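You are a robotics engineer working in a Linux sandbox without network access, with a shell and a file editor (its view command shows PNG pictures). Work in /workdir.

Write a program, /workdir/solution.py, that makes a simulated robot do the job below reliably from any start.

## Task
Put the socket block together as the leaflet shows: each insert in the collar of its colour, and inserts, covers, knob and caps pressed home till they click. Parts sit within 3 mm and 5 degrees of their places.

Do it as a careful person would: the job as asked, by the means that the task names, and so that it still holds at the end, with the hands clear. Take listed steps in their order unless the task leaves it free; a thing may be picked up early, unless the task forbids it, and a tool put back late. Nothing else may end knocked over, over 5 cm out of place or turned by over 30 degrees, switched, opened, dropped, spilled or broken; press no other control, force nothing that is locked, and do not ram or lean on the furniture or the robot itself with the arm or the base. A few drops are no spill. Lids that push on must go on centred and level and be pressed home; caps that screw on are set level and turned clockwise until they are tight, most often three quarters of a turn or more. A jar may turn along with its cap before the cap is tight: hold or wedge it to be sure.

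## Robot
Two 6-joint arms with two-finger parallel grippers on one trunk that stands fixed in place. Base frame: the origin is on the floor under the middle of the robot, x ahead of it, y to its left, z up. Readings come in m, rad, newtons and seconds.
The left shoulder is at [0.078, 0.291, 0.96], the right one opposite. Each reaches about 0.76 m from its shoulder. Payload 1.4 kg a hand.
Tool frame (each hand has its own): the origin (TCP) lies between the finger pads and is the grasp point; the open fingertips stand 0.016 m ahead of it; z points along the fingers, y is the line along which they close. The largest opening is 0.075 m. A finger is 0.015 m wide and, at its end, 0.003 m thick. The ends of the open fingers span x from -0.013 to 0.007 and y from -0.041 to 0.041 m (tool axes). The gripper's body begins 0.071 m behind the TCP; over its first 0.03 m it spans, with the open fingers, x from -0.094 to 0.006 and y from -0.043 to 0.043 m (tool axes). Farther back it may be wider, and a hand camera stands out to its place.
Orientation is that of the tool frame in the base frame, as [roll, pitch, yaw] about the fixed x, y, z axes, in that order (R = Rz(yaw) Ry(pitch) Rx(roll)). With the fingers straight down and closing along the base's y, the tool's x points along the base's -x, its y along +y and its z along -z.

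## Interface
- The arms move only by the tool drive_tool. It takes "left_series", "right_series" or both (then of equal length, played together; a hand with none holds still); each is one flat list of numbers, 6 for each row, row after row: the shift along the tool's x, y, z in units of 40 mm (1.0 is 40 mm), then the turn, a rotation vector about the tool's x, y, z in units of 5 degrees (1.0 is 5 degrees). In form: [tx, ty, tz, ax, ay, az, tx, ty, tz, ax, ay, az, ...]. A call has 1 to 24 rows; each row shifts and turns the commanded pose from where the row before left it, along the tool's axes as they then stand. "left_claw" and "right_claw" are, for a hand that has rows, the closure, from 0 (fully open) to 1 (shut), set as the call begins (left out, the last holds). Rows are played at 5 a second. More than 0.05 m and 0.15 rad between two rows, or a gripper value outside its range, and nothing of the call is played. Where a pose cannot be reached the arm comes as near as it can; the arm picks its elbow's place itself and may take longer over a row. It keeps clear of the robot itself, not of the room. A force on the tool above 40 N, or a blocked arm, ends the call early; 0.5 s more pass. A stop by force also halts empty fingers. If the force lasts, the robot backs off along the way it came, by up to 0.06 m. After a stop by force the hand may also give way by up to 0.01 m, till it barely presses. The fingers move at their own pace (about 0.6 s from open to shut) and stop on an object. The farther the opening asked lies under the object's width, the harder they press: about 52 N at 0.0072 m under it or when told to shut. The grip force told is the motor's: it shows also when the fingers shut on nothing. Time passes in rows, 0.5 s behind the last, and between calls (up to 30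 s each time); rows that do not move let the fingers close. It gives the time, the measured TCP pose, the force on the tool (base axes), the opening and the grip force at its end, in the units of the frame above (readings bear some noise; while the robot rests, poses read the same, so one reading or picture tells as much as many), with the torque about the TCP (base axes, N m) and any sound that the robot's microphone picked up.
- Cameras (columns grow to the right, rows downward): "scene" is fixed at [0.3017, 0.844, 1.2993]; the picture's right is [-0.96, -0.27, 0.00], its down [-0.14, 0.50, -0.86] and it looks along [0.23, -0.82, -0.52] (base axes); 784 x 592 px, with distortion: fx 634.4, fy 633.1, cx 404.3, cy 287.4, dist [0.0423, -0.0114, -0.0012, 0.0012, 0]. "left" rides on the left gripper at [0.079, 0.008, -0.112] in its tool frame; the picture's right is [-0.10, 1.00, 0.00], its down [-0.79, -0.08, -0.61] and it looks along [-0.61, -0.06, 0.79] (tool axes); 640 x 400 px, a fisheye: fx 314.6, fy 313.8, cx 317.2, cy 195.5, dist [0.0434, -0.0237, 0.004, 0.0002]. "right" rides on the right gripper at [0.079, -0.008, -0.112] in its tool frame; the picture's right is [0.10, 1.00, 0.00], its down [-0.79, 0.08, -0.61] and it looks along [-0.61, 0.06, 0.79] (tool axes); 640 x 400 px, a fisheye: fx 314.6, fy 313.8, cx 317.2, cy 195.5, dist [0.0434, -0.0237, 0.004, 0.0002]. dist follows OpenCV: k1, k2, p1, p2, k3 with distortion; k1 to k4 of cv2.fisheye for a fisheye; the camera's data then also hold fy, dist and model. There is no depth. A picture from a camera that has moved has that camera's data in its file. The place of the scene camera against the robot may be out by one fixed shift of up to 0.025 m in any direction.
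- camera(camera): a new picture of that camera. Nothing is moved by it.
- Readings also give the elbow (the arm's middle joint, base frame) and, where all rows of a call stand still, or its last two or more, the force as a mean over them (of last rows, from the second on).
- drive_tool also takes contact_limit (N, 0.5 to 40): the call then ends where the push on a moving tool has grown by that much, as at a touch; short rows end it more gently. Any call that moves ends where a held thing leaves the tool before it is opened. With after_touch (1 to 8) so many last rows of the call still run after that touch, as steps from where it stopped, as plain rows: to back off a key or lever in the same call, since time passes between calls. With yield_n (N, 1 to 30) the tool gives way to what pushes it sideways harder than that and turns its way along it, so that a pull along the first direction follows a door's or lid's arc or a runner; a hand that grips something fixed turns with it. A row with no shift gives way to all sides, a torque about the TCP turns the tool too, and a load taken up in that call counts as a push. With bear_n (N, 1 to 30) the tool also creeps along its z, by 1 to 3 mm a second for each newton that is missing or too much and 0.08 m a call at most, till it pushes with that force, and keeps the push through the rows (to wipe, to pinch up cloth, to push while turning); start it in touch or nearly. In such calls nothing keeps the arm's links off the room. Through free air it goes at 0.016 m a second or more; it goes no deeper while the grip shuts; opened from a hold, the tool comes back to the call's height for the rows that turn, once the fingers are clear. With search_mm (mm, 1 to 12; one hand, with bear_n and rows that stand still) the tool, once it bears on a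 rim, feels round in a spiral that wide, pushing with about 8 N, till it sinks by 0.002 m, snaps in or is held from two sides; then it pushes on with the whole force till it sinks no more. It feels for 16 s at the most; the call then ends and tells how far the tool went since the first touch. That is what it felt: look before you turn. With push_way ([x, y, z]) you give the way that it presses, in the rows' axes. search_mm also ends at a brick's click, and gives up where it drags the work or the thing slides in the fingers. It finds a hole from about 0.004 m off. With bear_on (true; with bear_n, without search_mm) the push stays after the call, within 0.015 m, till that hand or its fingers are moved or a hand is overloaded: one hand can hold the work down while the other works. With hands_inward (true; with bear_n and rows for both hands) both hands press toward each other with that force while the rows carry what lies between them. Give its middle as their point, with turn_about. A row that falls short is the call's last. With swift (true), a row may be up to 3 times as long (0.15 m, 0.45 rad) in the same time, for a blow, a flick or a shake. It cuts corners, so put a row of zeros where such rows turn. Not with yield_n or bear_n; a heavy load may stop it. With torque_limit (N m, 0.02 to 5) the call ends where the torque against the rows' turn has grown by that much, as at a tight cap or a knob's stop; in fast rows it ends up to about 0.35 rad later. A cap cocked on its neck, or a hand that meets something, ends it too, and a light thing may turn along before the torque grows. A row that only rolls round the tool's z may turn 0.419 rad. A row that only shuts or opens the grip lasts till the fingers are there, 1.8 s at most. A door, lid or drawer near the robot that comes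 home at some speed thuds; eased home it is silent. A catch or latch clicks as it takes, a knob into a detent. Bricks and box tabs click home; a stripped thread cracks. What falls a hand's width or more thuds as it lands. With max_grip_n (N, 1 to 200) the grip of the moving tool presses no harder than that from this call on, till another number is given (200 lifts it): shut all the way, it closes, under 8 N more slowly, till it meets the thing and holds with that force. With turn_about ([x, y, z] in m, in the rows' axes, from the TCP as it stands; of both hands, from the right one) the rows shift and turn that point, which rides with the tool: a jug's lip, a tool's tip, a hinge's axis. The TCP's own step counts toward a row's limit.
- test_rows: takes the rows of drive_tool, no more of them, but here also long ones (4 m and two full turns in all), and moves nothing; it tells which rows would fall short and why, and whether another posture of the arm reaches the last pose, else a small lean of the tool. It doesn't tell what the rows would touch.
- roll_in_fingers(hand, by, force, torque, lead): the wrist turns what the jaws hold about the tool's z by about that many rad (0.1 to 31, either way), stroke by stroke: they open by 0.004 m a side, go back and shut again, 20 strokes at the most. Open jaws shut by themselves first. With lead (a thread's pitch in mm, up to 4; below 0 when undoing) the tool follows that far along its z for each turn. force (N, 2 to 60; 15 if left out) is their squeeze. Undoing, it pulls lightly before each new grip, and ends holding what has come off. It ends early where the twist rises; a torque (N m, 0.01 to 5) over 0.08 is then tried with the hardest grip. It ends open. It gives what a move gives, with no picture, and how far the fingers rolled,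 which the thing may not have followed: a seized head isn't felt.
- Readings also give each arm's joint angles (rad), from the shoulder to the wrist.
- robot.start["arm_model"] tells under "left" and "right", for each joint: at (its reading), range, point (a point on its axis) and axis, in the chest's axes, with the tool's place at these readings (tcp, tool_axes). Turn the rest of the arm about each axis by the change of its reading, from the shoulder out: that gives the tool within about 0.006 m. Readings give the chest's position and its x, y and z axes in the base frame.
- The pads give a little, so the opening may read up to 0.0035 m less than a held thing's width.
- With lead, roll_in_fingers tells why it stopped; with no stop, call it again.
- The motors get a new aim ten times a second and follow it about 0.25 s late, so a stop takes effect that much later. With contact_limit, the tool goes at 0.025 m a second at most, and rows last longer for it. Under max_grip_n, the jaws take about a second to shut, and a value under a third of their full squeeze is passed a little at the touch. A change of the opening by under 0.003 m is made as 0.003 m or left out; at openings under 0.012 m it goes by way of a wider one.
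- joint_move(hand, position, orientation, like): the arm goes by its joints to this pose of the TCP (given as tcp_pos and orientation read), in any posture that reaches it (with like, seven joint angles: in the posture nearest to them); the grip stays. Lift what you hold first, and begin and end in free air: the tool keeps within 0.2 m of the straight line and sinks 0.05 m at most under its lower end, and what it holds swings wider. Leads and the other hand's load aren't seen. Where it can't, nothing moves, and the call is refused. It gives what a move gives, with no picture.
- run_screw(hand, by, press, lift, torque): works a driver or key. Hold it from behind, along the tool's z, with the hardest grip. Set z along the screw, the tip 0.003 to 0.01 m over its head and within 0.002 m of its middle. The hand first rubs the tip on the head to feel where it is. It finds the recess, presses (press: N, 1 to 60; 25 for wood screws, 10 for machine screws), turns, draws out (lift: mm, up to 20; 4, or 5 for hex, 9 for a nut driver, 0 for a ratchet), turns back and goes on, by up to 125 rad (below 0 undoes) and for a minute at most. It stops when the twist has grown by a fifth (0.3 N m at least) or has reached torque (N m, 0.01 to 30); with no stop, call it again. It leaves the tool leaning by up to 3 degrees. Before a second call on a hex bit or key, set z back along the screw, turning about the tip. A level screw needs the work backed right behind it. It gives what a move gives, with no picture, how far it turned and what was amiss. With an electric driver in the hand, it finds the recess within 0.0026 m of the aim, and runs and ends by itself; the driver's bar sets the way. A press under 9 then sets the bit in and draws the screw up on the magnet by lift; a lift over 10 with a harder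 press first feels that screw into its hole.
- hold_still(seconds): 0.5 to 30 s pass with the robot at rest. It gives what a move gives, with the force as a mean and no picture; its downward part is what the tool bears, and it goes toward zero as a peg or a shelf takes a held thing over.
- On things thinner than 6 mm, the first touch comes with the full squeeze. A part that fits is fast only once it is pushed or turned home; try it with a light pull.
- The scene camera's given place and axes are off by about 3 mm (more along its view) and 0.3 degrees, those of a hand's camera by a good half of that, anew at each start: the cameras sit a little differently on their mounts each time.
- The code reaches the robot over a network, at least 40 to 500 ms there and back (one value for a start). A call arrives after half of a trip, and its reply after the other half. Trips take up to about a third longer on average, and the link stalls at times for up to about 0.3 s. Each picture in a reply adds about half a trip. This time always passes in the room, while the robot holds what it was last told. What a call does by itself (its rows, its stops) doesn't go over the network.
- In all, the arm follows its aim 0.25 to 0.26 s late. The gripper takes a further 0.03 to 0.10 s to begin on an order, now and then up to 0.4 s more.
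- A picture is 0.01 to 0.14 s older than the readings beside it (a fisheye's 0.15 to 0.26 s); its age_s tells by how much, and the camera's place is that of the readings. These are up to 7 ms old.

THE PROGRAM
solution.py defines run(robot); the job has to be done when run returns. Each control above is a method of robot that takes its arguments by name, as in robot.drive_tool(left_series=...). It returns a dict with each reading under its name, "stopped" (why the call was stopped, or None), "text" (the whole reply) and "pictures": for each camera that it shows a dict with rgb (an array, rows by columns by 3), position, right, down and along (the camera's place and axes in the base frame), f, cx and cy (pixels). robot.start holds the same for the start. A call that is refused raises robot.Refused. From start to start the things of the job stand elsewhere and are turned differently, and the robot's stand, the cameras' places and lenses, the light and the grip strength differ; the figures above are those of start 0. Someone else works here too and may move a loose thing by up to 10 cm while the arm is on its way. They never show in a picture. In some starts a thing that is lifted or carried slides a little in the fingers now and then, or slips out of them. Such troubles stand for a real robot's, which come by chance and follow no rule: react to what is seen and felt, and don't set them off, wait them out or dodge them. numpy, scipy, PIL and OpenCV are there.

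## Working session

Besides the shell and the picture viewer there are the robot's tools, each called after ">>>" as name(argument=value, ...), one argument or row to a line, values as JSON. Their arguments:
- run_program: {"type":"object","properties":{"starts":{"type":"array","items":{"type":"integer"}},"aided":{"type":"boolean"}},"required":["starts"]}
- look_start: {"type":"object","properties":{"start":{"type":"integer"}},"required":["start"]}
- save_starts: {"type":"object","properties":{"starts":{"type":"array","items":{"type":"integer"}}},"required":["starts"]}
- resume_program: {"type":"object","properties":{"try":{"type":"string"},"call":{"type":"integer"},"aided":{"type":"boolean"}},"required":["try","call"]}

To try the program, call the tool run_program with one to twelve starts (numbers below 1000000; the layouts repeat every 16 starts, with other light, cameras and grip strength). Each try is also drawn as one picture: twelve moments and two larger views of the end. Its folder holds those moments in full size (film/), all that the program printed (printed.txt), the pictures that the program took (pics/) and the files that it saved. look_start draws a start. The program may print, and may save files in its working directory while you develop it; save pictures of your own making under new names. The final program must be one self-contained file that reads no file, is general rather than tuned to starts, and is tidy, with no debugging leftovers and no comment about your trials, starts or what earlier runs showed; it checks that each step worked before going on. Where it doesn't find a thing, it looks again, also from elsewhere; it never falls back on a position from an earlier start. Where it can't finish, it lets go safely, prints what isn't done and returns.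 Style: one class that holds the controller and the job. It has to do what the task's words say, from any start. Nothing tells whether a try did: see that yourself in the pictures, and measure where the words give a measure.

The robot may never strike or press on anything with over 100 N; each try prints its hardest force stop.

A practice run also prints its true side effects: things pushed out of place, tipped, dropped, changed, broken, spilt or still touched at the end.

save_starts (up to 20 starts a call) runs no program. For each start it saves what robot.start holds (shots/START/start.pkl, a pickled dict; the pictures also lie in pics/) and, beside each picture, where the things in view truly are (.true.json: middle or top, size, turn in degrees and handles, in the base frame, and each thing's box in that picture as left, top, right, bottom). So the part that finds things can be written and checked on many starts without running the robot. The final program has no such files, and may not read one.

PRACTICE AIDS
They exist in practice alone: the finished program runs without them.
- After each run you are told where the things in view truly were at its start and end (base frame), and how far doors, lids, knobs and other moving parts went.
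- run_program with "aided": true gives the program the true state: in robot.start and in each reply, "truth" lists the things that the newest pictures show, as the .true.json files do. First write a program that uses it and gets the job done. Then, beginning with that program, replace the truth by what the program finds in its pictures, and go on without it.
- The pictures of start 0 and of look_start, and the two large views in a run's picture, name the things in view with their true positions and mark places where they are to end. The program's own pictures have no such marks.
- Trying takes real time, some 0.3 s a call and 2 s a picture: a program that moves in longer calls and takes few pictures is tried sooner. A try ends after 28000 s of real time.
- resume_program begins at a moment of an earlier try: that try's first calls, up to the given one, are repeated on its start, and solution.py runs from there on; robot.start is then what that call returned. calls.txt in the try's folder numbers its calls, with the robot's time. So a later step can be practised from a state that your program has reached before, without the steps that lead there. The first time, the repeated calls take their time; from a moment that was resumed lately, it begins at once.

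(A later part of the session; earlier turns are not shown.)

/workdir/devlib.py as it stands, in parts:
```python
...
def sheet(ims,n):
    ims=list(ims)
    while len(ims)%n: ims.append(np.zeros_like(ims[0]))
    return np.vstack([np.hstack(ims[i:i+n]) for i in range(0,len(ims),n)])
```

```bash
cd /workdir && cat src/p5_plan.py src/p6_job.py
```

```text
# ---------------------------------------------------------------- the parts, and ways to hold them

PAD = np.array([-0.5, 0, 8.5]) * MM  # middle of a finger's 15 mm square end, in the tool's frame
TIP = np.array([7, 0, 16]) * MM  # the fingers' lowest edge when the hand leans forward
SIDE_RESTS = [spin(EX, 90), spin(EX, -90)]
END_RESTS = [spin(EY, 90), spin(EY, -90)]
UPRIGHT, UPSIDE_DOWN = np.eye(4), spin(EX, 180)


def make_grips(holds):
    """Tool poses in a part's frame. A hold is (heading, x, z, width, fitting), in degrees and mm.

    A hold for fitting keeps the fingers above z; any other has their ends centred there and comes from all round.
    """
    rows = []
    for heading, x, z, width, fitting in holds:
        for back, lean in itertools.product((0, 180), range(-40, 56, 5) if fitting else range(-180, 180, 10)):
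            rise = 7.5 * (abs(np.cos(lean * DEG)) + abs(np.sin(lean * DEG))) * fitting
            tool = pose(np.array([x, 0, z + rise]) * MM, hand_turn(heading + back, lean)) @ pose(-PAD)
            rows.append((tool, width * MM, fitting))
    tools, widths, fitting = map(np.array, zip(*rows))
    return Record(tool=tools, width=widths, fitting=fitting)


def make_thing(name, pieces, step=1.5, **facts):
    return Record(name=name, pieces=pieces, shape=make_shape(step, pieces), rough=make_shape(2.5 * step, pieces),
                  pose=None, **facts)


def make_part(name, pieces, seats, turns, holds, rests, joint, press):
    """A loose part; lengths in mm. `seats` are its places (x, z) on the box, and it looks the same in `turns` turns.

    `press` is the height on it where the fingertips push it home, and how far apart they stand for that.
    """
    return make_thing(name, pieces, seats=[pose((x * MM, 0, z * MM)) for x, z in seats], seat=None, done=False,
                      turns=np.array([spin(EZ, 360 * k / turns) for k in range(turns)]), grips=make_grips(holds),
                      rests=[UPRIGHT] + rests, joint=joint, press=np.array(press) * MM)


def make_joint(entry, depth, lip, slope, offset, yaw=0.0):
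    """How a part meets the box, in mm and degrees.

    It meets the rim `entry` over its seat and is safely in at `depth` under that. Its corner at `lip` (x, y) goes in
    first, tilted by `slope` and set back by `offset` (inward for a peg, outward, below zero, for what goes over one).
    """
    return Record(entry=entry * MM, depth=depth * MM, lip=np.array(lip) * MM, slope=np.array(slope) * DEG,
                  offset=np.array(offset) * MM, yaw=yaw * DEG)


def make_parts():
    """The parts in the order in which they go on."""
    parts, all_rests = [], SIDE_RESTS + END_RESTS + [UPSIDE_DOWN]
    for name, paint, x in (("socket", DARK, 0), ("switch", RED, -PITCH), ("timer", BLUE, PITCH)):
        holds = [(90, 0, 19, 46, True), (0, 0, 19, 40, True), (90, 0, 20, 46, False), (0, 0, 20, 40, False)]
        parts.append(make_part(name + " insert", insert_pieces(paint), [(x, 19)], 2, holds, all_rests,
                               make_joint(32, 14, (23, 20), (5.5, 6), (3.5, 3.5)), (43, 20)))
    parts.append(make_part("frame", frame_pieces(), [(0, BOX_TOP)], 2, [(90, 35.5, 2.5, 18, True)], [],
                           make_joint(4, 3, (97, 26), (2, 4), (-2, -3), 0.6), (7, 50)))
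    for name, pieces, x, height in (("socket", socket_cover_pieces(), 0, 20.5), ("switch", switch_cover_pieces(), -PITCH, 16),
                                    ("timer", timer_cover_pieces(), PITCH, 14.1)):
        holds = [(heading, 0, z, 56, z < 5) for heading in (90, 0) for z in (4, 8)]
        parts.append(make_part(name + " cover", pieces, [(x, 54)], 2, holds, all_rests,
                               make_joint(8, 4.5, (19, 15), (3, 4), (-2, -2)), (height, 44)))
    parts.append(make_part("knob", knob_pieces(), [(PITCH, 68.1)], 12, [(90, 0, 3.5, 27, True), (90, 0, 8.5, 27, False)],
                           SIDE_RESTS + [UPSIDE_DOWN], make_joint(9.9, 6, (0, 3), (0, 0), (0, 0)), (17, 6)))
    for _ in range(2):
        parts.append(make_part("cap", cap_pieces(), [(-HOLE_X, 35), (HOLE_X, 35)], 12,
                               [(90, 0, 12, 23, True), (90, 0, 16, 23, False)], SIDE_RESTS + [UPSIDE_DOWN],
                               make_joint(12, 7, (0, 8.5), (0, 9), (0, 2)), (22, 6)))
    return parts


def resting(shape, turn, spot):
    """The pose of a shape that lies turned this way with its middle over a spot of the floor."""
    middle = turn[:3, :3] @ shape.middle
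    return moved(turn, spot - [middle[0], middle[1], (shape.points @ turn[2, :3]).min()])


def way_up(tools):
    """The way nearest to straight up that slides the fingers off what lies between them."""
    return unit(EZ - tools[..., :3, 1] * tools[..., 2:3, 1])


def hand_costs(arm, tools, opening, crates):
    """How awkward each tool pose is for the arm, or infinity where it cannot be had."""
    raised = tools.copy()
    raised[:, :3, 3] += 0.03 * way_up(tools)
    room = np.minimum(solve_joints(arm.root, tools)[1], solve_joints(arm.root, raised)[1])
    costs, k = np.full(len(tools), np.inf), np.flatnonzero(room > 4 * MM)
    if len(k):
        points = hand_points(min(opening, FULL_OPENING))
        tip = points[:, 2] > -0.02
        near, far = (clearance(carry(tools[k], points[which]), crates + own_body(arm.side)) for which in (tip, ~tip))
        cost = (0.6 * (1 + tools[k, 2, 2]) + 1.5 * np.exp(-room[k] / 0.012) + 2 * tools[k, 2, 1] ** 2
                + 2 * np.exp(-np.abs(far) / 0.008) + 0.5 * np.exp(-np.abs(near) / 0.002))
        costs[k] = np.where((near > 0.5 * MM) & (far > 4 * MM), cost, np.inf)
    return costs


def grip_costs(arms, part, poses, crates, spare, usable=True):
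    """For each pose of a part, and each arm and grip: its cost, and which of the part's like turns is best for it."""
    grips, variants = part.grips, (np.array(poses)[:, None] @ part.turns).reshape(-1, 4, 4)
    costs = np.full((len(variants), len(arms), len(grips.tool)), np.inf)
    level = np.abs(variants[:, 2, :3] @ grips.tool[:, :3, 1].T) < 0.62
    from_above = variants[:, 2, :3] @ grips.tool[:, :3, 2].T < -0.5
    for width in np.unique(grips.width):
        n, g = np.nonzero(level & from_above & usable & (grips.width == width))
        for a, arm in enumerate(arms if len(n) else []):
            costs[n, a, g] = hand_costs(arm, variants[n] @ grips.tool[g], width + spare, crates)
    costs = costs.reshape(len(poses), len(part.turns), -1)
    return costs.min(1), costs.argmin(1)


# ---------------------------------------------------------------- the controller and the job

class SocketBlockJob:
    """Finds the parts with the hand cameras and fits them one by one, steering by sight against the box."""

    def __init__(self, robot):
        self.robot = robot
        self.arms = []
        for name, side in zip(HANDS, (1, -1)):
            points = np.array(robot.start["arm_model"][name]["point"]) + robot.start["chest position"]
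            self.arms.append(Record(name=name, side=side, root=np.r_[points[0, :2], points[1, 2]], offset=np.zeros(6),
                                    sag=np.zeros(6), hold=None, load=np.zeros((0, 3))))
        self.clicks = 0
        self.note(robot.start)
        for arm in self.arms:
            arm.sent, arm.parked, arm.adrift = arm.read.copy(), False, True
            arm.mount = camera_mount(robot.start["pictures"][arm.name], arm.read_tool)[0]
        self.box, self.board = make_thing("box", box_pieces(), 3), make_thing("board", board_pieces(), 6)
        self.parts = make_parts()

    # ------------------------------------------------------------ moving

    def note(self, reply):
        """Takes over the readings of a reply."""
        self.reply = reply
        self.clicks += "snap" in reply["text"]
        for arm in self.arms:
            turn = Rotation.from_euler("xyz", reply[arm.name + "_orientation"]).as_matrix()
            arm.read_tool = pose(reply[arm.name + "_tcp_pos"], turn)
            arm.read = solve_joints(arm.root, arm.read_tool)[0]
            arm.q = arm.read + arm.offset
            arm.tool = chain(arm.root, arm.q)[0]
            arm.opening = reply[arm.name + "_grip_width"]
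            arm.force = np.array(reply[arm.name + "_contact_force"])

    def play(self, arm, path, opening=None, pace=1.0, rest=0, free=True, **options):
        """Commands the joints along a path. Tells whether it was played to its end."""
        joints = [arm.sent]
        for q in path:
            start, goal = joints[-1], q - arm.offset
            for count in itertools.count(max(1, int(np.abs(goal - start).max() / (0.14 * pace)))):
                steps = np.linspace(start, goal, count + 1)
                tools = chain(arm.root, steps)[0]
                if (np.array([gap(a, b) for a, b in zip(tools, tools[1:])]) < pace * np.array([0.045, 0.14])).all():
                    break
            joints += list(steps[1:])
        joints += joints[-1:] * rest
        tools = chain(arm.root, np.array(joints))[0]
        rows = [np.r_[step[:3, 3] / 0.04, rotvec(step) / (5 * DEG)] for step in map(np.matmul, map(inv, tools), tools[1:])]
        if opening is not None:
            options[arm.name + "_claw"] = float(np.clip(1 - opening / FULL_OPENING, 0, 1))
        for first in range(0, len(rows), 24):
            series = {arm.name + "_series": np.ravel(rows[first:first + 24]).tolist()}
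            self.note(self.robot.drive_tool(**series, **options))
            arm.sent = joints[min(first + 24, len(rows))]
            if self.reply["stopped"] or arm.name + " hand out of reach" in self.reply["text"]:
                arm.sent, arm.adrift = arm.read.copy(), True
                return False
        if free:
            arm.sent = arm.read + np.clip(arm.sent - arm.read, -2.5 * DEG, 2.5 * DEG)
        return True

    def retake(self, arm):
        """After a stop the robot's command is not known exactly: sets it outright, in free air."""
        if arm.adrift:
            goal = solve_joints(arm.root, moved(arm.read_tool, 0.01 * EZ))[0]
            tool = chain(arm.root, goal)[0]
            try:
                self.note(self.robot.joint_move(hand=arm.name, position=tool[:3, 3].tolist(),
                                                orientation=Rotation.from_matrix(tool[:3, :3]).as_euler("xyz").tolist()))
                arm.sent, arm.adrift = goal, False
            except self.robot.Refused:
                log('retake refused')  #D
                pass

    def outline(self, arm, opening=None):
        """Points on the hand and on what it holds, in the tool's frame."""
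        return np.vstack([hand_points(max(arm.opening, opening or 0)), arm.load])

    def route(self, arm, goal, opening=None):
        """Joint waypoints to the goal: up clear of the parts, across, and down."""
        points = self.outline(arm, opening)
        crates = own_body(arm.side) + ([] if self.box.pose is None else [crate(self.box.pose, (0, 0, 0.05), (0.16, 0.055, 0.05))])
        ends = chain(arm.root, np.array([arm.q, goal]))[0]
        if gap(*ends)[0] < 0.025 and gap(*ends)[1] < 12 * DEG:
            return [goal]
        home = solve_joints(arm.root, pose((0.38, 0.24 * arm.side, 0.95), hand_turn(0, 10)))[0]
        best = None
        for extra, via in itertools.product((0, 0.02, 0.04, 0.07, 0.11), ([], [home])):
            lifts = np.maximum(TRAVEL_FLOOR + 0.003 + extra - carry(ends, points)[..., 2].min(-1), 0)
            up, down = (solve_joints(arm.root, np.array([moved(end, EZ * lift * k) for k in (0.5, 1)]))[0]
                        for end, lift in zip(ends, lifts))
            cross = [up[1]] + via + [down[1]]
            steps = np.vstack([np.linspace(a, b, 14) for a, b in zip(cross, cross[1:])])
            room = clearance(carry(chain(arm.root, steps)[0], points), crates, TRAVEL_FLOOR).min()
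            cost = extra + 0.09 * len(via) - 20 * min(room, 0)
            if best is None or cost < best[0]:
                best = cost, (list(up) if lifts[0] else []) + via + (list(down[::-1]) if lifts[1] else []) + [goal]
        return best[1]

    def park(self, arm):
        if not arm.parked:
            goal = solve_joints(arm.root, pose((0.27, 0.45 * arm.side, 0.97), hand_turn(25 * arm.side, 5)))[0]
            arm.parked = self.play(arm, self.route(arm, goal))

    def travel(self, arm, tool, opening=None):
        """Takes the tool to a pose in free air, with the other arm out of the way."""
        for other in self.arms:
            if other is not arm:
                self.park(other)
        arm.parked = False
        self.retake(arm)
        return self.play(arm, self.route(arm, solve_joints(arm.root, tool)[0], opening), opening, rest=1)

    def look(self, arm):
        picture = self.robot.camera(camera=arm.name)["pictures"][arm.name]
        return make_view(picture, arm.tool @ arm.mount, placed(hand_screens(arm.opening), arm.tool))
```

```bash
cd /workdir && cat src/p7_work.py
```

```text
    def land(self, arm, tool, up=EZ, free=True):
        """Comes down to a pose with every joint under way, so that the friction of each can be allowed for."""
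        goal = solve_joints(arm.root, tool)[0]
        turns = np.array(list(itertools.product((-3, -1.5, 0, 1.5, 3), repeat=3)))
        starts = np.array([moved(tool, 0.014 * up) @ pose(PAD, rot(turn * DEG)) @ pose(-PAD) for turn in turns])
        runs = solve_joints(arm.root, starts)[0] - goal
        run = runs[np.argmax(np.minimum(np.abs(runs) / (2 * DRAG), 1)[:, :5].sum(1) - 0.05 * np.abs(turns).sum(1))]
        drag = np.sign(run) * DRAG
        path = [run + drag] * 2 + [share * run - drag for share in (1, 0.7, 0.4, 0.15, 0)]
        self.play(arm, goal + arm.sag + np.array(path), free=False)
        if free:
            arm.sag = np.clip(arm.sag + goal - arm.q - 0.65 * np.clip(goal - arm.q, -2 * DRAG, 2 * DRAG), -4 * DRAG, 4 * DRAG)
        return ((tool - arm.tool) @ np.r_[PAD, 1])[:3]

    def bearing(self, arm, tool, force, point):
        """The joint commands that make the soft arm, held at this pose, push with a force through a point."""
        q = solve_joints(arm.root, tool)[0]
        return q + arm.sag + jacobian(arm.root, q, point)[:3].T @ force / STIFFNESS

    def ease(self, arm, goal, rows, **options):
        """Takes the joint commands evenly to a goal, whatever the hand is up against."""
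        return self.play(arm, np.linspace(arm.sent + arm.offset, goal, rows + 1)[1:], free=False, **options)

    def rise(self, arm, shift):
        """Takes the push off the hand and draws it straight away."""
        tools = np.array([moved(arm.tool, share * shift) for share in (0, 0.2, 0.45, 0.7, 1)])
        path = solve_joints(arm.root, tools)[0]
        lead = np.clip(3 * (path[-1] - path[0]) / 4, -DRAG, DRAG)
        self.play(arm, path + arm.sag + lead, rest=1)
        self.retake(arm)

    # ------------------------------------------------------------ planning

    def crates(self, skip=None):
        out = [crate(self.board.pose, (0, 0, BOARD_THICK / 2), (0.25, 0.14, BOARD_THICK / 2))]
        out += [crate(self.box.pose, np.array(middle) * MM, np.array(half) * MM)
                for middle, half in (((0, 0, 23.5), (145, 44, 23.5)), ((0, 0, 4), (160, 52, 4)))]
        for part in self.parts:
            if part.done and part is not skip:
                proud = part.shape.points[part.shape.points[:, 2] + part.seat[2, 3] > COLLAR_TOP * MM]
                half = np.r_[proud.max(0)[:2], part.press[0] / 2]
                out.append(crate(self.box.pose @ part.seat, half[2] * EZ, half))
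            elif part.pose is not None and part is not skip:
                out.append(crate(part.pose, part.shape.middle, part.shape.half))
        return out

    def staging_poses(self, part):
        """Ways to lay a part on bare, level spots, where it can be taken anew."""
        spots = np.array([[x, y, TABLE_TOP] for x in np.arange(0.27, 0.56, 0.015) for y in np.arange(-0.4, 0.41, 0.015)])
        beyond = (np.abs(carry(inv(self.board.pose), spots)[:, :2]) - (0.25, 0.14)).max(1)
        spots[beyond < 0, 2] += BOARD_THICK
        others = self.crates(part)[1:]
        room = np.min([np.abs(beyond)] + [outside(spots + 0.012 * EZ, other) for other in others], axis=0)
        room -= np.linalg.norm(part.shape.half[:2])
        chosen = []
        for wish in ((0.4, 0), (0.36, 0.12), (0.36, -0.12), (0.45, 0.2), (0.45, -0.2), (0.42, -0.32)):
            k = np.argmax(np.minimum(room, 0.035) - 0.12 * np.linalg.norm(spots[:, :2] - wish, axis=1))
            if room[k] > 0.006 and k not in chosen:
                chosen.append(k)
        round_part = len(part.turns) > 4
        return [resting(part.shape, spin(EZ, yaw) @ rest, spots[k]) for k in chosen for rest in part.rests
                for yaw in range(0, 1 if round_part and rest[2, 2] ** 2 > 0.5 else 180, 30)]

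    def plan(self, part):
        """The first carry of the best way to a seat, be it straight there or by laying the part down between grips."""
        crates = self.crates(part)
        seats = [seat for seat in part.seats if not any(other.done and np.allclose(other.seat, seat) for other in self.parts)]
        goals = [self.box.pose @ seat for seat in seats]
        take, take_turn = grip_costs(self.arms, part, [part.pose], crates, 0.014)
        shallow = [goal @ pose((0, 0, part.joint.entry - part.joint.depth)) for goal in goals]
        costs, turns = grip_costs(self.arms, part, shallow, crates, 0.005, part.grips.fitting)
        if (take + costs).min() > 2.0:
            stages = self.staging_poses(part)
            put, put_turn = grip_costs(self.arms, part, stages, crates, 0.014)
            ahead = costs
            for _ in range(3):
                ahead = np.vstack([costs, put + (put + ahead.min(0)).min(1, keepdims=True) + 1.0])
            goals, costs, turns = goals + stages, ahead, np.vstack([turns, put_turn])
        k, way = np.unravel_index((take + costs).argmin(), costs.shape)
        log('plan', part.name, round(take[0, way], 2), round(costs[k, way], 2), 'stage' if k >= len(seats) else 'seat')  #D
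        if np.isinf(take[0, way] + costs[k, way]):
            raise RuntimeError("no grip takes it to its place")
        arm, g = divmod(way, len(part.grips.tool))
        first, last = part.turns[take_turn[0, way]], part.turns[turns[k, way]]
        return Record(arm=self.arms[arm], take=first @ part.grips.tool[g], width=part.grips.width[g],
                      renamed=first @ inv(last), goal=goals[k], seat=seats[k] if k < len(seats) else None)

    # ------------------------------------------------------------ taking and laying down

    def see_part(self, arm, part, spread):
        view = self.look(arm)
        part.pose, score = best_fit(view, part, scatter(view, part.pose, 24, spread))
        show(self, view, (part.shape, part.pose, ())); log('   see part', round(score, 2), part.pose[:3, 3] * 1000)  #D

    def see_held(self, arm, part, view, spread):
        """Finds how the part sits in the fingers, which fix it along their closing line only."""
        axes = np.kron(np.eye(2), arm.tool[:3, :3])
        tie = axes @ ties(np.array([6, 0.15, 6]) * MM, np.array([0.25, 8, 0.25]) * DEG) @ axes.T
        guesses = [arm.tool @ pose((x, 0, z)) @ arm.hold for x in (0, -spread, spread) for z in (0, -spread, spread)]
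        seen, score = best_fit(view, part, guesses, tie, reaches=(8, 6, 4, 3))
        log('   see held', round(score, 2), ((inv(arm.tool) @ seen - arm.hold) @ np.r_[part.shape.middle, 1])[:3] * 1000, np.degrees(rotvec(inv(arm.tool) @ seen @ inv(arm.hold))))  #D
        arm.hold = inv(arm.tool) @ seen
        arm.load = carry(arm.hold, part.shape.points)

    def see_box(self, arm, view, spread, part=None):
        screens = placed(part.shape.solids, arm.tool @ arm.hold, MM) if part else []
        seen, score = best_fit(view, self.box, scatter(view, self.box.pose, 12 if spread > 1 else 3, spread), screens=screens)
        log('   see box', round(score, 2), (seen - self.box.pose)[:3, 3] * 1000, np.degrees(rotvec(seen @ inv(self.box.pose))))  #D
        self.box.pose = seen
        show(self, view, (self.box.shape, seen, screens), *([(part.shape, arm.tool @ arm.hold, ())] if part else []))  #D

    def pick(self, part, step):
        arm = step.arm
        opening = min(step.width + 0.02, FULL_OPENING)
        tool = part.pose @ step.take
        self.travel(arm, moved(tool, 0.04 * way_up(tool)), opening)
        self.see_part(arm, part, 2.0)
        tool = part.pose @ step.take
        self.land(arm, moved(tool, 0.018 * way_up(tool)))
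        self.see_part(arm, part, 0.4)
        tool = part.pose @ step.take
        for slack in (1, 1.2, 1.4, 1.7, 2, 2.5):
            miss = self.land(arm, tool, way_up(tool))
            log('   land', miss * 1000)  #D
            if np.linalg.norm(miss / [2, 2, 1.2]) < slack * MM:
                break
        self.play(arm, [], opening=0, rest=4)
        log('   closed', arm.opening * 1000, step.width * 1000)  #D
        if abs(arm.opening + MM - step.width) > 3 * MM:
            raise RuntimeError("the fingers missed it")
        arm.hold, part.pose = inv(step.take) @ step.renamed, None
        self.rise(arm, 0.045 * EZ)
        view = self.look(arm)
        self.see_held(arm, part, view, 3 * MM)
        show(self, view, (part.shape, arm.tool @ arm.hold, ()))  #D

    def release(self, arm, spare):
        self.ease(arm, arm.q + arm.sag, 2)
        self.play(arm, [], opening=arm.opening + spare, rest=3)
        arm.hold, arm.load = None, np.zeros((0, 3))
        self.rise(arm, 0.035 * way_up(arm.tool))

    def lay_down(self, part, step):
        arm = step.arm
        tool = step.goal @ inv(arm.hold)
        self.travel(arm, moved(tool, 0.025 * EZ))
        for depth in np.arange(0, 0.021, 0.004):
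            if self.land(arm, moved(tool, -depth * EZ), free=False)[2] < -4 * MM:
                break
        part.pose = arm.tool @ arm.hold
        self.release(arm, 0.016)
        self.see_part(arm, part, 1.5)

    # ------------------------------------------------------------ fitting

    def work_in(self, arm, part, seat, side):
        """Dips one corner in, slides it against the rim, levels the part and lets it sink. Tells how deep it got."""
        joint, signs = part.joint, np.array([side, 1])
        mouth = self.box.pose @ seat @ pose((0, 0, joint.entry))
        corner, back = np.r_[signs * joint.lip, 0], np.r_[-signs * joint.offset, 0]
        tilt = np.array([-joint.slope[1], side * joint.slope[0], -side * joint.yaw])

        def tool_at(tilts, shift):
            return mouth @ pose(corner + shift, rot(tilt * tilts)) @ pose(-corner) @ inv(arm.hold)

        def push(tilts, shift, down, aside, rows):
            force = mouth[:3, :3] @ (-aside * unit(back) - down * EZ)
            self.ease(arm, self.bearing(arm, tool_at(tilts, shift), force, mouth[:3, 3]), rows)
            tell()  #D

        def tell():  #D
            p = inv(mouth) @ arm.tool @ arm.hold; log('      at', (carry(p, corner[None])[0] - corner) * 1000, p[:3, 3] * 1000, np.degrees(rotvec(p)), arm.force)  #D
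        dip = -3 * MM * EZ
        self.land(arm, tool_at(1, back + dip), mouth[:3, 2], free=False)
        tell()  #D
        push(1, back + dip, 2.5, 0, 2)
        push(1, dip, 3, 2.5, 4)
        push(np.array([1, 0, 0]), dip, 3.5, 2, 3)
        push(0, dip, 4, 2, 3)
        push(0, -joint.depth * EZ, 2, 0, 3)
        return -(inv(mouth) @ arm.tool @ arm.hold)[2, 3]

    def fit_in(self, part, step):
        arm, joint = step.arm, part.joint

        def above(height):
            return self.box.pose @ step.seat @ pose((0, 0, joint.entry + height)) @ inv(arm.hold)

        self.travel(arm, above(0.03))
        self.see_box(arm, self.look(arm), 2.0, part)
        for side in (1, -1) * 3:
            self.land(arm, above(0.016))
            view = self.look(arm)
            self.see_held(arm, part, view, 2 * MM)
            self.see_box(arm, view, 0.4, part)
            depth = self.work_in(arm, part, step.seat, side)
            log('   depth', round(depth * 1000, 1))  #D
            self.see_box(arm, self.look(arm), 0.4, part); log('   seen at', (inv(self.box.pose @ step.seat) @ arm.tool @ arm.hold)[:3, 3] * 1000)  #D
            if depth > 0.65 * joint.depth:
                part.seat = step.seat
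                return self.release(arm, 0.007)
            self.rise(arm, 0.025 * EZ)
        raise RuntimeError("it would not go in")

    def press_home(self, part):
        """Pushes with the fingertips, harder and harder, till the part clicks."""
        height, opening = part.press
        crates = self.crates(part)
        ways = np.array([part.seat @ pose((0, 0, height + 3 * MM), hand_turn(heading, lean)) @ pose(-TIP)
                         for heading in (0, 90, 180, 270) for lean in range(10, 56, 5)])
        costs = np.array([hand_costs(arm, self.box.pose @ ways, opening, crates) + 0.3 * arm.parked for arm in self.arms])
        a, k = np.unravel_index(costs.argmin(), costs.shape)
        arm = self.arms[a]
        log('   press', arm.name, k, round(costs.min(), 2))  #D
        self.travel(arm, moved(self.box.pose @ ways[k], 0.03 * EZ), opening)
        self.see_box(arm, self.look(arm), 1.5)
        up, clicks = self.box.pose[:3, 2], self.clicks
        tool = self.box.pose @ ways[k]
        self.land(arm, moved(tool, 0.004 * up))
        for depth in (0.002, 0.005):
            self.land(arm, moved(tool, -depth * up), free=False)
        def tell(): log('      tip', carry(inv(self.box.pose @ part.seat) @ arm.tool, TIP[None])[0] * 1000 - [0, 0, height * 1000], arm.force, self.clicks)  #D
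        tell()  #D
        touch = self.bearing(arm, tool, -4 * up, carry(tool, TIP[None])[0])
        self.ease(arm, touch, 2)
        tell()  #D
        for force in (10, 14, 18, 22, 27, 33):
            push = self.bearing(arm, tool, -force * up, carry(tool, TIP[None])[0])
            self.play(arm, [touch + share * (push - touch) for share in (0.3, 0.6, 0.85, 1, 1, 1, 0.6, 0.3, 0)], free=False)
            log('   force', force); tell()  #D
            if self.clicks > clicks:
                break
        self.ease(arm, arm.q + arm.sag, 2)
        self.rise(arm, 0.035 * EZ)
        return self.clicks > clicks
```

```bash
cd /workdir && cat src/dev_base.py src/dev_exp.py src/dev_e6.py src/dev_collect.py; cat core.py off.py ed.py lg.sh vv.py tools_truth.py
```

```text
import pickle
np.set_printoptions(precision=1, suppress=True, linewidth=200, floatmode='fixed')
LOG = open('dev.log', 'w')
def log(*a): print(*a, file=LOG, flush=True)
class Spy:
    """Wraps the robot: keeps every picture with the readings and truth beside it."""
    def __init__(s, robot):
        s.r = robot; s.start = robot.start; s.Refused = robot.Refused; s.last = robot.start; s.shots = []; s.tag = ''; s.n = 0; s.truth = {}
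        s.keep(robot.start)
    def keep(s, r):
        for t in r.get('truth', []):
            s.truth[t['name'] + (str(t['centre']) if 'cap' in t['name'] else '')] = t
    def drive_tool(s, **k):
        s.n += 1; r = s.last = s.r.drive_tool(**k)
        s.tell(r); return r
    def joint_move(s, **k):
        s.n += 1; r = s.last = s.r.joint_move(**k); s.tell(r); return r
    def tell(s, r):
        extra = [l for l in r['text'].split('\n') if not l.startswith(('left_', 'right_', 't:', 'chest', 'left joints', 'right joints', 'stops so far'))]
        if extra or r['stopped']: log('   call', s.n, [e[:70] for e in extra])
    def camera(s, camera):
        s.n += 1; r = s.r.camera(camera=camera); s.keep(r); p = dict(r['pictures'][camera]); s.now = r.get('truth')
        p['rgb'] = cv2.imencode('.png', p['rgb'])[1]
        s.shots.append(dict(n=s.n, tag=s.tag, hand=camera, pic=p, read={k: v for k, v in s.last.items() if k.startswith(camera + '_') or k == 't'}, truth=r.get('truth')))
        return r
    def __getattr__(s, k):
        s.n += 1
        return getattr(s.r, k)
    def save(s):
        pickle.dump(({k: v for k, v in s.start.items() if k != 'pictures'}, s.shots), open('shots.pkl', 'wb'))

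def checkpoint(r, J, name, **more):
    log('CHECKPOINT', name, r.n)
    pickle.dump(({k: v for k, v in vars(J).items() if k not in ('robot', 'reply')}, more), open(f'cp_{r.n}.pkl', 'wb'))
def restore(robot, path):
    r = Spy(robot); J = SocketBlockJob.__new__(SocketBlockJob); state, more = pickle.load(open(path, 'rb')); vars(J).update(state); J.robot = r
    r.n = int(path.split('_')[-1][:-4])
    if 'left_tcp_pos' in robot.start: J.note(robot.start)
    return r, J, Record(**more)
def show(J,v,*items):
    k=2; im=cv2.resize(v.rgb[:,:,::-1],None,fx=k,fy=k,interpolation=cv2.INTER_CUBIC)
    for shape,p,screens in items:
        h,i,_=showing_edges(v,shape,p[None],screens)
        for u in pixels(v,carry(p,shape.at[i])): cv2.circle(im,(int((u[0]+.5)*k*4-2),int((u[1]+.5)*k*4-2)),3,(0,255,0),-1,cv2.LINE_AA,2)
    cv2.imwrite(f'v{J.robot.n:03d}.jpg',im[:640]); log('   pic',J.robot.n)
    J.robot.shots[-1].setdefault('extra',[]).append(dict(cam=pose(v.eye,v.axes),poses=[it[1] for it in items],tool=[a.tool for a in J.arms]))
TN={'frame':'cover frame','knob':'timer knob','cap':'blanking cap'}
def setup(robot):
    r=Spy(robot); J=SocketBlockJob(r); T=list(r.truth.values())
    def tp(t,h): return pose(np.array(t['centre'])-[0,0,h/2],rot(EZ*t['yaw']*DEG))
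    J.box.pose=tp(r.truth['wall box'],.051); J.board.pose=tp(r.truth['brown parts board'],.023)
    for p in J.parts:
        t=[t for t in T if t['name']==TN.get(p.name,p.name)]
        if t: T.remove(t[0]); p.pose=tp(t[0],t[0]['size'][2])
    return r,J
def add_to_box(J,part):
    part.done=True; J.box=make_thing('box',J.box.pieces+shifted(part.pieces,part.seat[:3,3]),3,**{}) if 0 else Record(**{**vars(make_thing('box',J.box.pieces+shifted(part.pieces,part.seat[:3,3]),3)),'pose':J.box.pose})
def do_part(r,J,part):
    r.tag=part.name
    for k in range(4):
        step=J.plan(part); log('   arm',step.arm.name,'width',step.width,'lean',np.degrees(np.arccos(-(part.pose@step.take)[2,2])))
        J.pick(part,step)
        if step.seat is None: J.lay_down(part,step); continue
        J.fit_in(part,step)
        ok=J.press_home(part) if part.name!='frame' else True
        log('DONE',part.name,ok); add_to_box(J,part); checkpoint(r,J,part.name); return
def refresh(J):
    new=make_parts(); bp=J.box.pose; J.box=make_thing('box',box_pieces(),3); J.box.pose=bp
    for a,b in zip(J.parts,new):
        b.pose=a.pose
        if a.done: b.seat=min(b.seats,key=lambda s:gap(s,a.seat)[0]); add_to_box(J,b)
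    J.parts=new
def run(robot):
    r,J,_=restore(robot,'/workdir/runs/018_start14/cp_146.pkl'); refresh(J)
    try:
        for part in J.parts[4:]: do_part(r,J,part)
    finally: r.save()
SURVEY=[(0.33,0.38,10,-8),(0.52,0.32,-10,12),(0.49,0.08,-15,20),(0.42,0.14,-75,0),(0.33,0.10,-20,-8)]
def run(robot):
    r=Spy(robot); J=SocketBlockJob(r); rng=np.random.default_rng(int(robot.start['left_tcp_pos'][0]*1e4))
    tb=r.truth['wall box']; J.box=pose(np.array(tb['centre'])-[0,0,0.025],rot(EZ*tb['yaw']*DEG))
    done=set()
    for arm in J.arms:
        for x,y,hd,ln in SURVEY:
            r.tag='survey'; J.travel(arm,pose((x,y*arm.side,0.93),hand_turn(hd*arm.side,ln))); J.look(arm)
        things={k:t for k,t in r.truth.items() if any(w in k for w in('insert','cover','knob','cap'))}
        crates=own_body(arm.side)+[crate(J.box,(0,0,.025),(.16,.052,.035))]+[crate(pose(t['centre'],rot(EZ*t['yaw']*DEG)),(0,0,0),np.array(t['size'])/2+.004) for t in things.values()]
        def ok(T,m=0.014): return solve_joints(arm.root,T)[1]>0.012 and clearance(carry(T,hand_points(.075)),crates,0.752)>m
        for k,t in things.items():
            if k in done or (arm.side>0 and t['centre'][1]<0): continue
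            for i in range(400):
                T=pose(t['centre'],hand_turn(rng.uniform(-130,130),rng.uniform(-40,45))); T=moved(T,EZ*(t['size'][2]/2+0.04)+rng.normal(0,.004,3))
                if ok(T): r.tag=k; J.travel(arm,T); J.look(arm); done.add(k); break
        for sx in (0.071*rng.integers(-1,2),-0.129*arm.side):
            for ln in range(int(rng.integers(10,35)),55,3):
                T=pose(carry(J.box,np.array([[sx,0,0.095]]))[0],hand_turn(tb['yaw']+90,ln))
                if ok(T,0.005): r.tag='box'; J.travel(arm,T); J.look(arm); break
    r.save()
import glob,os
exec(''.join(open(f).read() for f in sorted(glob.glob('/workdir/src/p[0-5]*.py'))))
from core import *
import pickle,sys,time
np.set_printoptions(precision=2,suppress=True,linewidth=200)
def load(run):
    st,sh=pickle.load(open(run+'/shots.pkl','rb'))
    roots={}
    for n in HANDS:
        p=np.array(st['arm_model'][n]['point'])+st['chest position']; roots[n]=np.r_[p[0,:2],p[1,2]]
    out=[]
    for s in sh:
        h=s['hand']; p=dict(s['pic']); p['rgb']=cv2.imdecode(p['rgb'],1); r=s['read']
        T=pose(r[h+'_tcp_pos'],Rotation.from_euler('xyz',r[h+'_orientation']).as_matrix())
        out.append(Record(hand=h,pic=p,tool=T,q=solve_joints(roots[h],T)[0],root=roots[h],cam=camera_pose(p),opening=r[h+'_grip_width'],tag=s['tag'],truth=s['truth'],read=r,n=s['n'],extra=s.get('extra')))
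    return st,out
def view_of(s,off=np.zeros(6)):
    T=chain(s.root,s.q+off)[0]
    return make_view(s.pic,T@inv(s.tool)@s.cam,placed(hand_screens(s.opening),T))
def draw(view,shape,p,im,col=(0,255,0),k=1,screens=()):
    h,i,_=showing_edges(view,shape,p[None],screens)
    for u in pixels(view,carry(p,shape.at[i])): cv2.circle(im,(int((u[0]+.5)*k*4-2),int((u[1]+.5)*k*4-2)),3,col,-1,cv2.LINE_AA,2)
def big(view,k=1): return cv2.resize(view.rgb[:,:,::-1],None,fx=k,fy=k,interpolation=cv2.INTER_CUBIC)
from devlib import sheet
def shot(S,n):
    s=[s for s in S if s.n==n][0]; e=s.extra[-1]; T=e['tool'][HANDS.index(s.hand)]
    return make_view(s.pic,e['cam'],placed(hand_screens(s.opening),T)),e['poses'],T
def zoom(v,shape,p,size=500,g=.6,dots=True,fill=.6):
    u=pixels(v,carry(p,shape.points)); c=(u.min(0)+u.max(0))/2; r=(u.max(0)-u.min(0)).max()*fill; k=size/(2*r)
    M=np.array([[k,0,size/2-k*c[0]],[0,k,size/2-k*c[1]]]); im=cv2.warpAffine(v.rgb[:,:,::-1],M,(size,size),flags=cv2.INTER_CUBIC); im=(255*(im/255.)**g).astype(np.uint8)
    if dots:
        h,i,_=showing_edges(v,shape,p[None])
        for a in pixels(v,carry(p,shape.at[i])): cv2.circle(im,tuple(((M@np.r_[a,1])*4).astype(int).tolist()),4,(0,255,0),-1,cv2.LINE_AA,2)
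    return im
def sub(f,*pairs):
    f='/workdir/src/'+f; s=open(f).read()
    for a,b in zip(pairs[::2],pairs[1::2]):
        assert a in s,(f,a); s=s.replace(a,b)
    open(f,'w').write(s)
def between(f,start,end,new):
    f='/workdir/src/'+f; s=open(f).read(); i=s.index(start); j=s.index(end,i) if end else len(s)
    open(f,'w').write(s[:i]+new+s[j:])
#!/bin/bash
# compact log: lg.sh run [grep -v pattern]
d=$(ls -d /workdir/runs/$1* | tail -1)
grep -v "   pic${2:+\\|$2}" $d/dev.log | cut -c1-${3:-120} | sed 's/\[ */[/g; s/\([^ ]\)  */\1 /g'
import sys,cv2,numpy as np
from devlib import sheet
run=sys.argv[1]; ims=[]
x0,x1,y0,y1=map(int,sys.argv[4].split(',')) if len(sys.argv)>4 else (240,1040,0,560)
for n in sys.argv[2].split(','):
    im=cv2.imread(f'{run}/v{int(n):03d}.jpg')[y0:y1,x0:x1]; im=(255*(im/255.)**.7).astype(np.uint8); cv2.putText(im,n,(5,20),0,.7,(0,255,255),2); ims.append(im)
cv2.imwrite('v/s.png',sheet(ims,int(sys.argv[3]) if len(sys.argv)>3 else 2))
import json,glob
def truth(s):
    out={}
    for c in ('scene','left','right'):
        for t in json.load(open(f'shots/{s}/pics/000_{c}.true.json'))['things']:
            key=(t['name'],tuple(t['centre']))
            out[key]=t
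    return list(out.values())
```

```bash
cd /workdir && cat vs.py devlib.py | head -60; ls runs; python3 - <<'E'
import cv2
from devlib import sheet
ims=[cv2.imread(f'shots/{s}/pics/000_scene.png') for s in (1,3,12,13)]
cv2.imwrite('v/s.png',sheet(ims,2))
E
cat t1.py t7.py
```

```text
import pickle,sys,cv2,numpy as np
from devlib import sheet
st,sh=pickle.load(open(sys.argv[1]+'/shots.pkl','rb'))
idx=[int(a) for a in sys.argv[2].split(',')]
ims=[]
for i in idx:
    im=cv2.imdecode(sh[i]['pic']['rgb'],1)[:,:,::-1].copy()
    cv2.putText(im,f"{i} {sh[i]['tag']} {sh[i]['hand']}",(5,390),0,0.5,(0,255,255),1); ims.append(im)
cv2.imwrite('v/s.png',sheet(ims,int(sys.argv[3]) if len(sys.argv)>3 else 2))
import numpy as np, cv2, pickle, time
from scipy.spatial.transform import Rotation as Rot
def rpy2R(o): return Rot.from_euler('xyz', o).as_matrix()
def Rz(a): return Rot.from_rotvec([0,0,a]).as_matrix()
def Ry(a): return Rot.from_rotvec([0,a,0]).as_matrix()
def Rx(a): return Rot.from_rotvec([a,0,0]).as_matrix()
LOG=open('dev.log','a')
DOWN=np.diag([-1.,1,-1])
def toolR(yaw,tilt,roll=0): return Rz(np.radians(yaw))@Ry(-np.radians(tilt))@DOWN@Rz(np.radians(roll))
class Dev:
    def __init__(s,robot):
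        s.r=robot; s.last=robot.start; s.log=[]
        s.cmd={h:(np.array(s.last[h+'_tcp_pos']),rpy2R(s.last[h+'_orientation'])) for h in('left','right')}
    def meas(s,h): return np.array(s.last[h+'_tcp_pos']),rpy2R(s.last[h+'_orientation'])
    def go(s,h,p,R,step=0.03,astep=0.12,still=1,**kw):
        p0,R0=s.cmd[h]; p=np.array(p,float)
        rv=Rot.from_matrix(R0.T@R).as_rotvec()
        n=max(1,int(np.ceil(max(np.linalg.norm(p-p0)/step,np.linalg.norm(rv)/astep))))
        rows=[];Rc=R0
        for i in range(n):
            rows.append(np.r_[Rc.T@(p-p0)/n/0.04,np.degrees(rv/n)/5]); Rc=Rc@Rot.from_rotvec(rv/n).as_matrix()
        rows+=[np.zeros(6)]*still
        for i in range(0,len(rows),24):
            s.last=s.r.drive_tool(**{h+'_series':[float(x) for x in np.ravel(rows[i:i+24])]},**kw)
        s.cmd[h]=(p,R)
        pm,Rm=s.meas(h)
        print(file=LOG,*(h,'t',s.last['t'],'err mm',np.round(1000*(pm-p),1),'deg',np.round(np.degrees(Rot.from_matrix(Rm@R.T).as_rotvec()),1),'F',s.last[h+'_contact_force'],s.last['stopped'],list(s.last['pictures'])),flush=True)
        return s.last
    def pic(s,c,tag=''):
        r=s.r.camera(camera=c); s.log.append((tag,c,r)); return r
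    def save(s,name='log.pkl'): pickle.dump((s.r.start,s.log),open(name,'wb'))
class Kin:
    J=[0,1,3,4,5,6]
    def __init__(s,start,h):
        m=start['arm_model'][h]; c=np.array(start['chest position'])
        s.at=np.array(m['at'])[s.J]; s.rng=np.array(m['range'])[s.J]
        s.pt=np.array(m['point'])[s.J]+c; s.ax=np.array(m['axis'])[s.J]; s.ax/=np.linalg.norm(s.ax,axis=1)[:,None]
        s.tcp=np.array(m['tcp'])+c; s.R=Rot.from_matrix(np.array(m['tool_axes']).T).as_matrix()
    def fk(s,q,jac=False):
        R=np.eye(3);t=np.zeros(3);P=[];A=[]
        for p,a,d in zip(s.pt,s.ax,q-s.at):
            P.append(R@p+t);A.append(R@a)
            r=cv2.Rodrigues(a*d)[0]; t=t+R@(p-r@p); R=R@r
        p=R@s.tcp+t
        if jac:
            A=np.array(A); return p,R@s.R,np.vstack([np.cross(A,p-np.array(P)).T,A.T])
        return p,R@s.R
    def ik(s,p,R,q=None):
        q=s.at.copy() if q is None else q.copy()
        for i in range(60):
            p0,R0,J=s.fk(q,True)
002_start4
003_start4
004_start4
005_start4
006_start4
007_start15
007_start3
008_start12
009_start12
010_start12
011_start12
012_start12
013_start1
013_start12
014_start1
014_start12
015_start1
016_start12
017_start14
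018_start14
019_start12
020_start14
021_start14
022_start14
from off import *
st,S=load(sys.argv[1])
BOX=make_shape(5,box_pieces()); 
tb=[t for t in st['truth'] if t['name']=='wall box'][0]; print(tb)
g=pose(tb['centre'],rot(EZ*tb['yaw']*DEG)@rot(-EX*tb.get('tilt',0)*DEG))@pose((0,0,-.0255))
ims=[];obs=[]
rng=np.random.default_rng(0)
for s in S:
    v=view_of(s); t0=time.time()
    P=np.array([pose(v.eye)@pose(turn=rot(rng.normal(0,2.5*DEG,3)))@pose(-v.eye)@g for k in range(30)])
    P=fit(v,BOX,P,(12,8,6,4,3),ties(15*MM,6*DEG)); sc,n=support(v,BOX,P); b=np.argmax(sc*np.sqrt(n)); p=fit(v,BOX,P[b],(3,2,2,2))[0]; sc,n=support(v,BOX,p)
    print(s.hand,s.tag[:12],sc,n,1000*(p[:3,3]-g[:3,3]),np.degrees(rotvec(p@inv(g))),round(time.time()-t0,2))
    im=big(v); draw(v,BOX,p,im); ims.append(im)
    if sc>0.45 and n>60: obs.append((s,inv(s.tool)@p))
cv2.imwrite('v/s.png',sheet(ims[:12],3))
pickle.dump(obs,open('v/obs.pkl','wb'))
from scipy.optimize import least_squares
def res(x,w=1):
    B=pose(x[12:15],rot(x[15:18])@g[:3,:3]); r=[]
    for s,m in obs:
        o=x[:6] if s.hand=='left' else x[6:12]
        p=chain(s.root,s.q+o)[0]@m
        r+=[np.r_[(p[:3,3]-B[:3,3])/MM,rotvec(p@inv(B))/(0.4*DEG)]]
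    return np.r_[np.ravel(r),x[:12]/(1.5*DEG)] if w else np.array(r)
x=least_squares(res,np.r_[np.zeros(12),g[:3,3],0,0,0],loss='soft_l1').x
print(np.degrees(x[:12]),1000*(x[12:15]-g[:3,3]),np.degrees(x[15:])); print(res(x,0)*[1,1,1,.4,.4,.4])
import pickle,sys,time,os
os.chdir('/workdir/v'); exec(open('/workdir/solution.py').read()); os.chdir('/workdir')
from tools_truth import truth
def log(*a): print(*a,end=' | ')
for s in map(int,sys.argv[1:]):
    st=pickle.load(open(f'shots/{s}/start.pkl','rb')); st['truth']=truth(s)
    r,J=setup(Record(start=st,Refused=Exception)); print('\nlayout',s)
    for p in J.parts:
        t0=time.time()
        try:
            step=J.plan(p); print(step.arm.name,round(np.degrees(np.arccos(-(p.pose@step.take)[2,2]))),step.width,round(time.time()-t0,1))
            p.seat=step.seat if step.seat is not None else p.seats[-1]
        except RuntimeError as e: print(e); p.seat=p.seats[0]
        p.done=True
```

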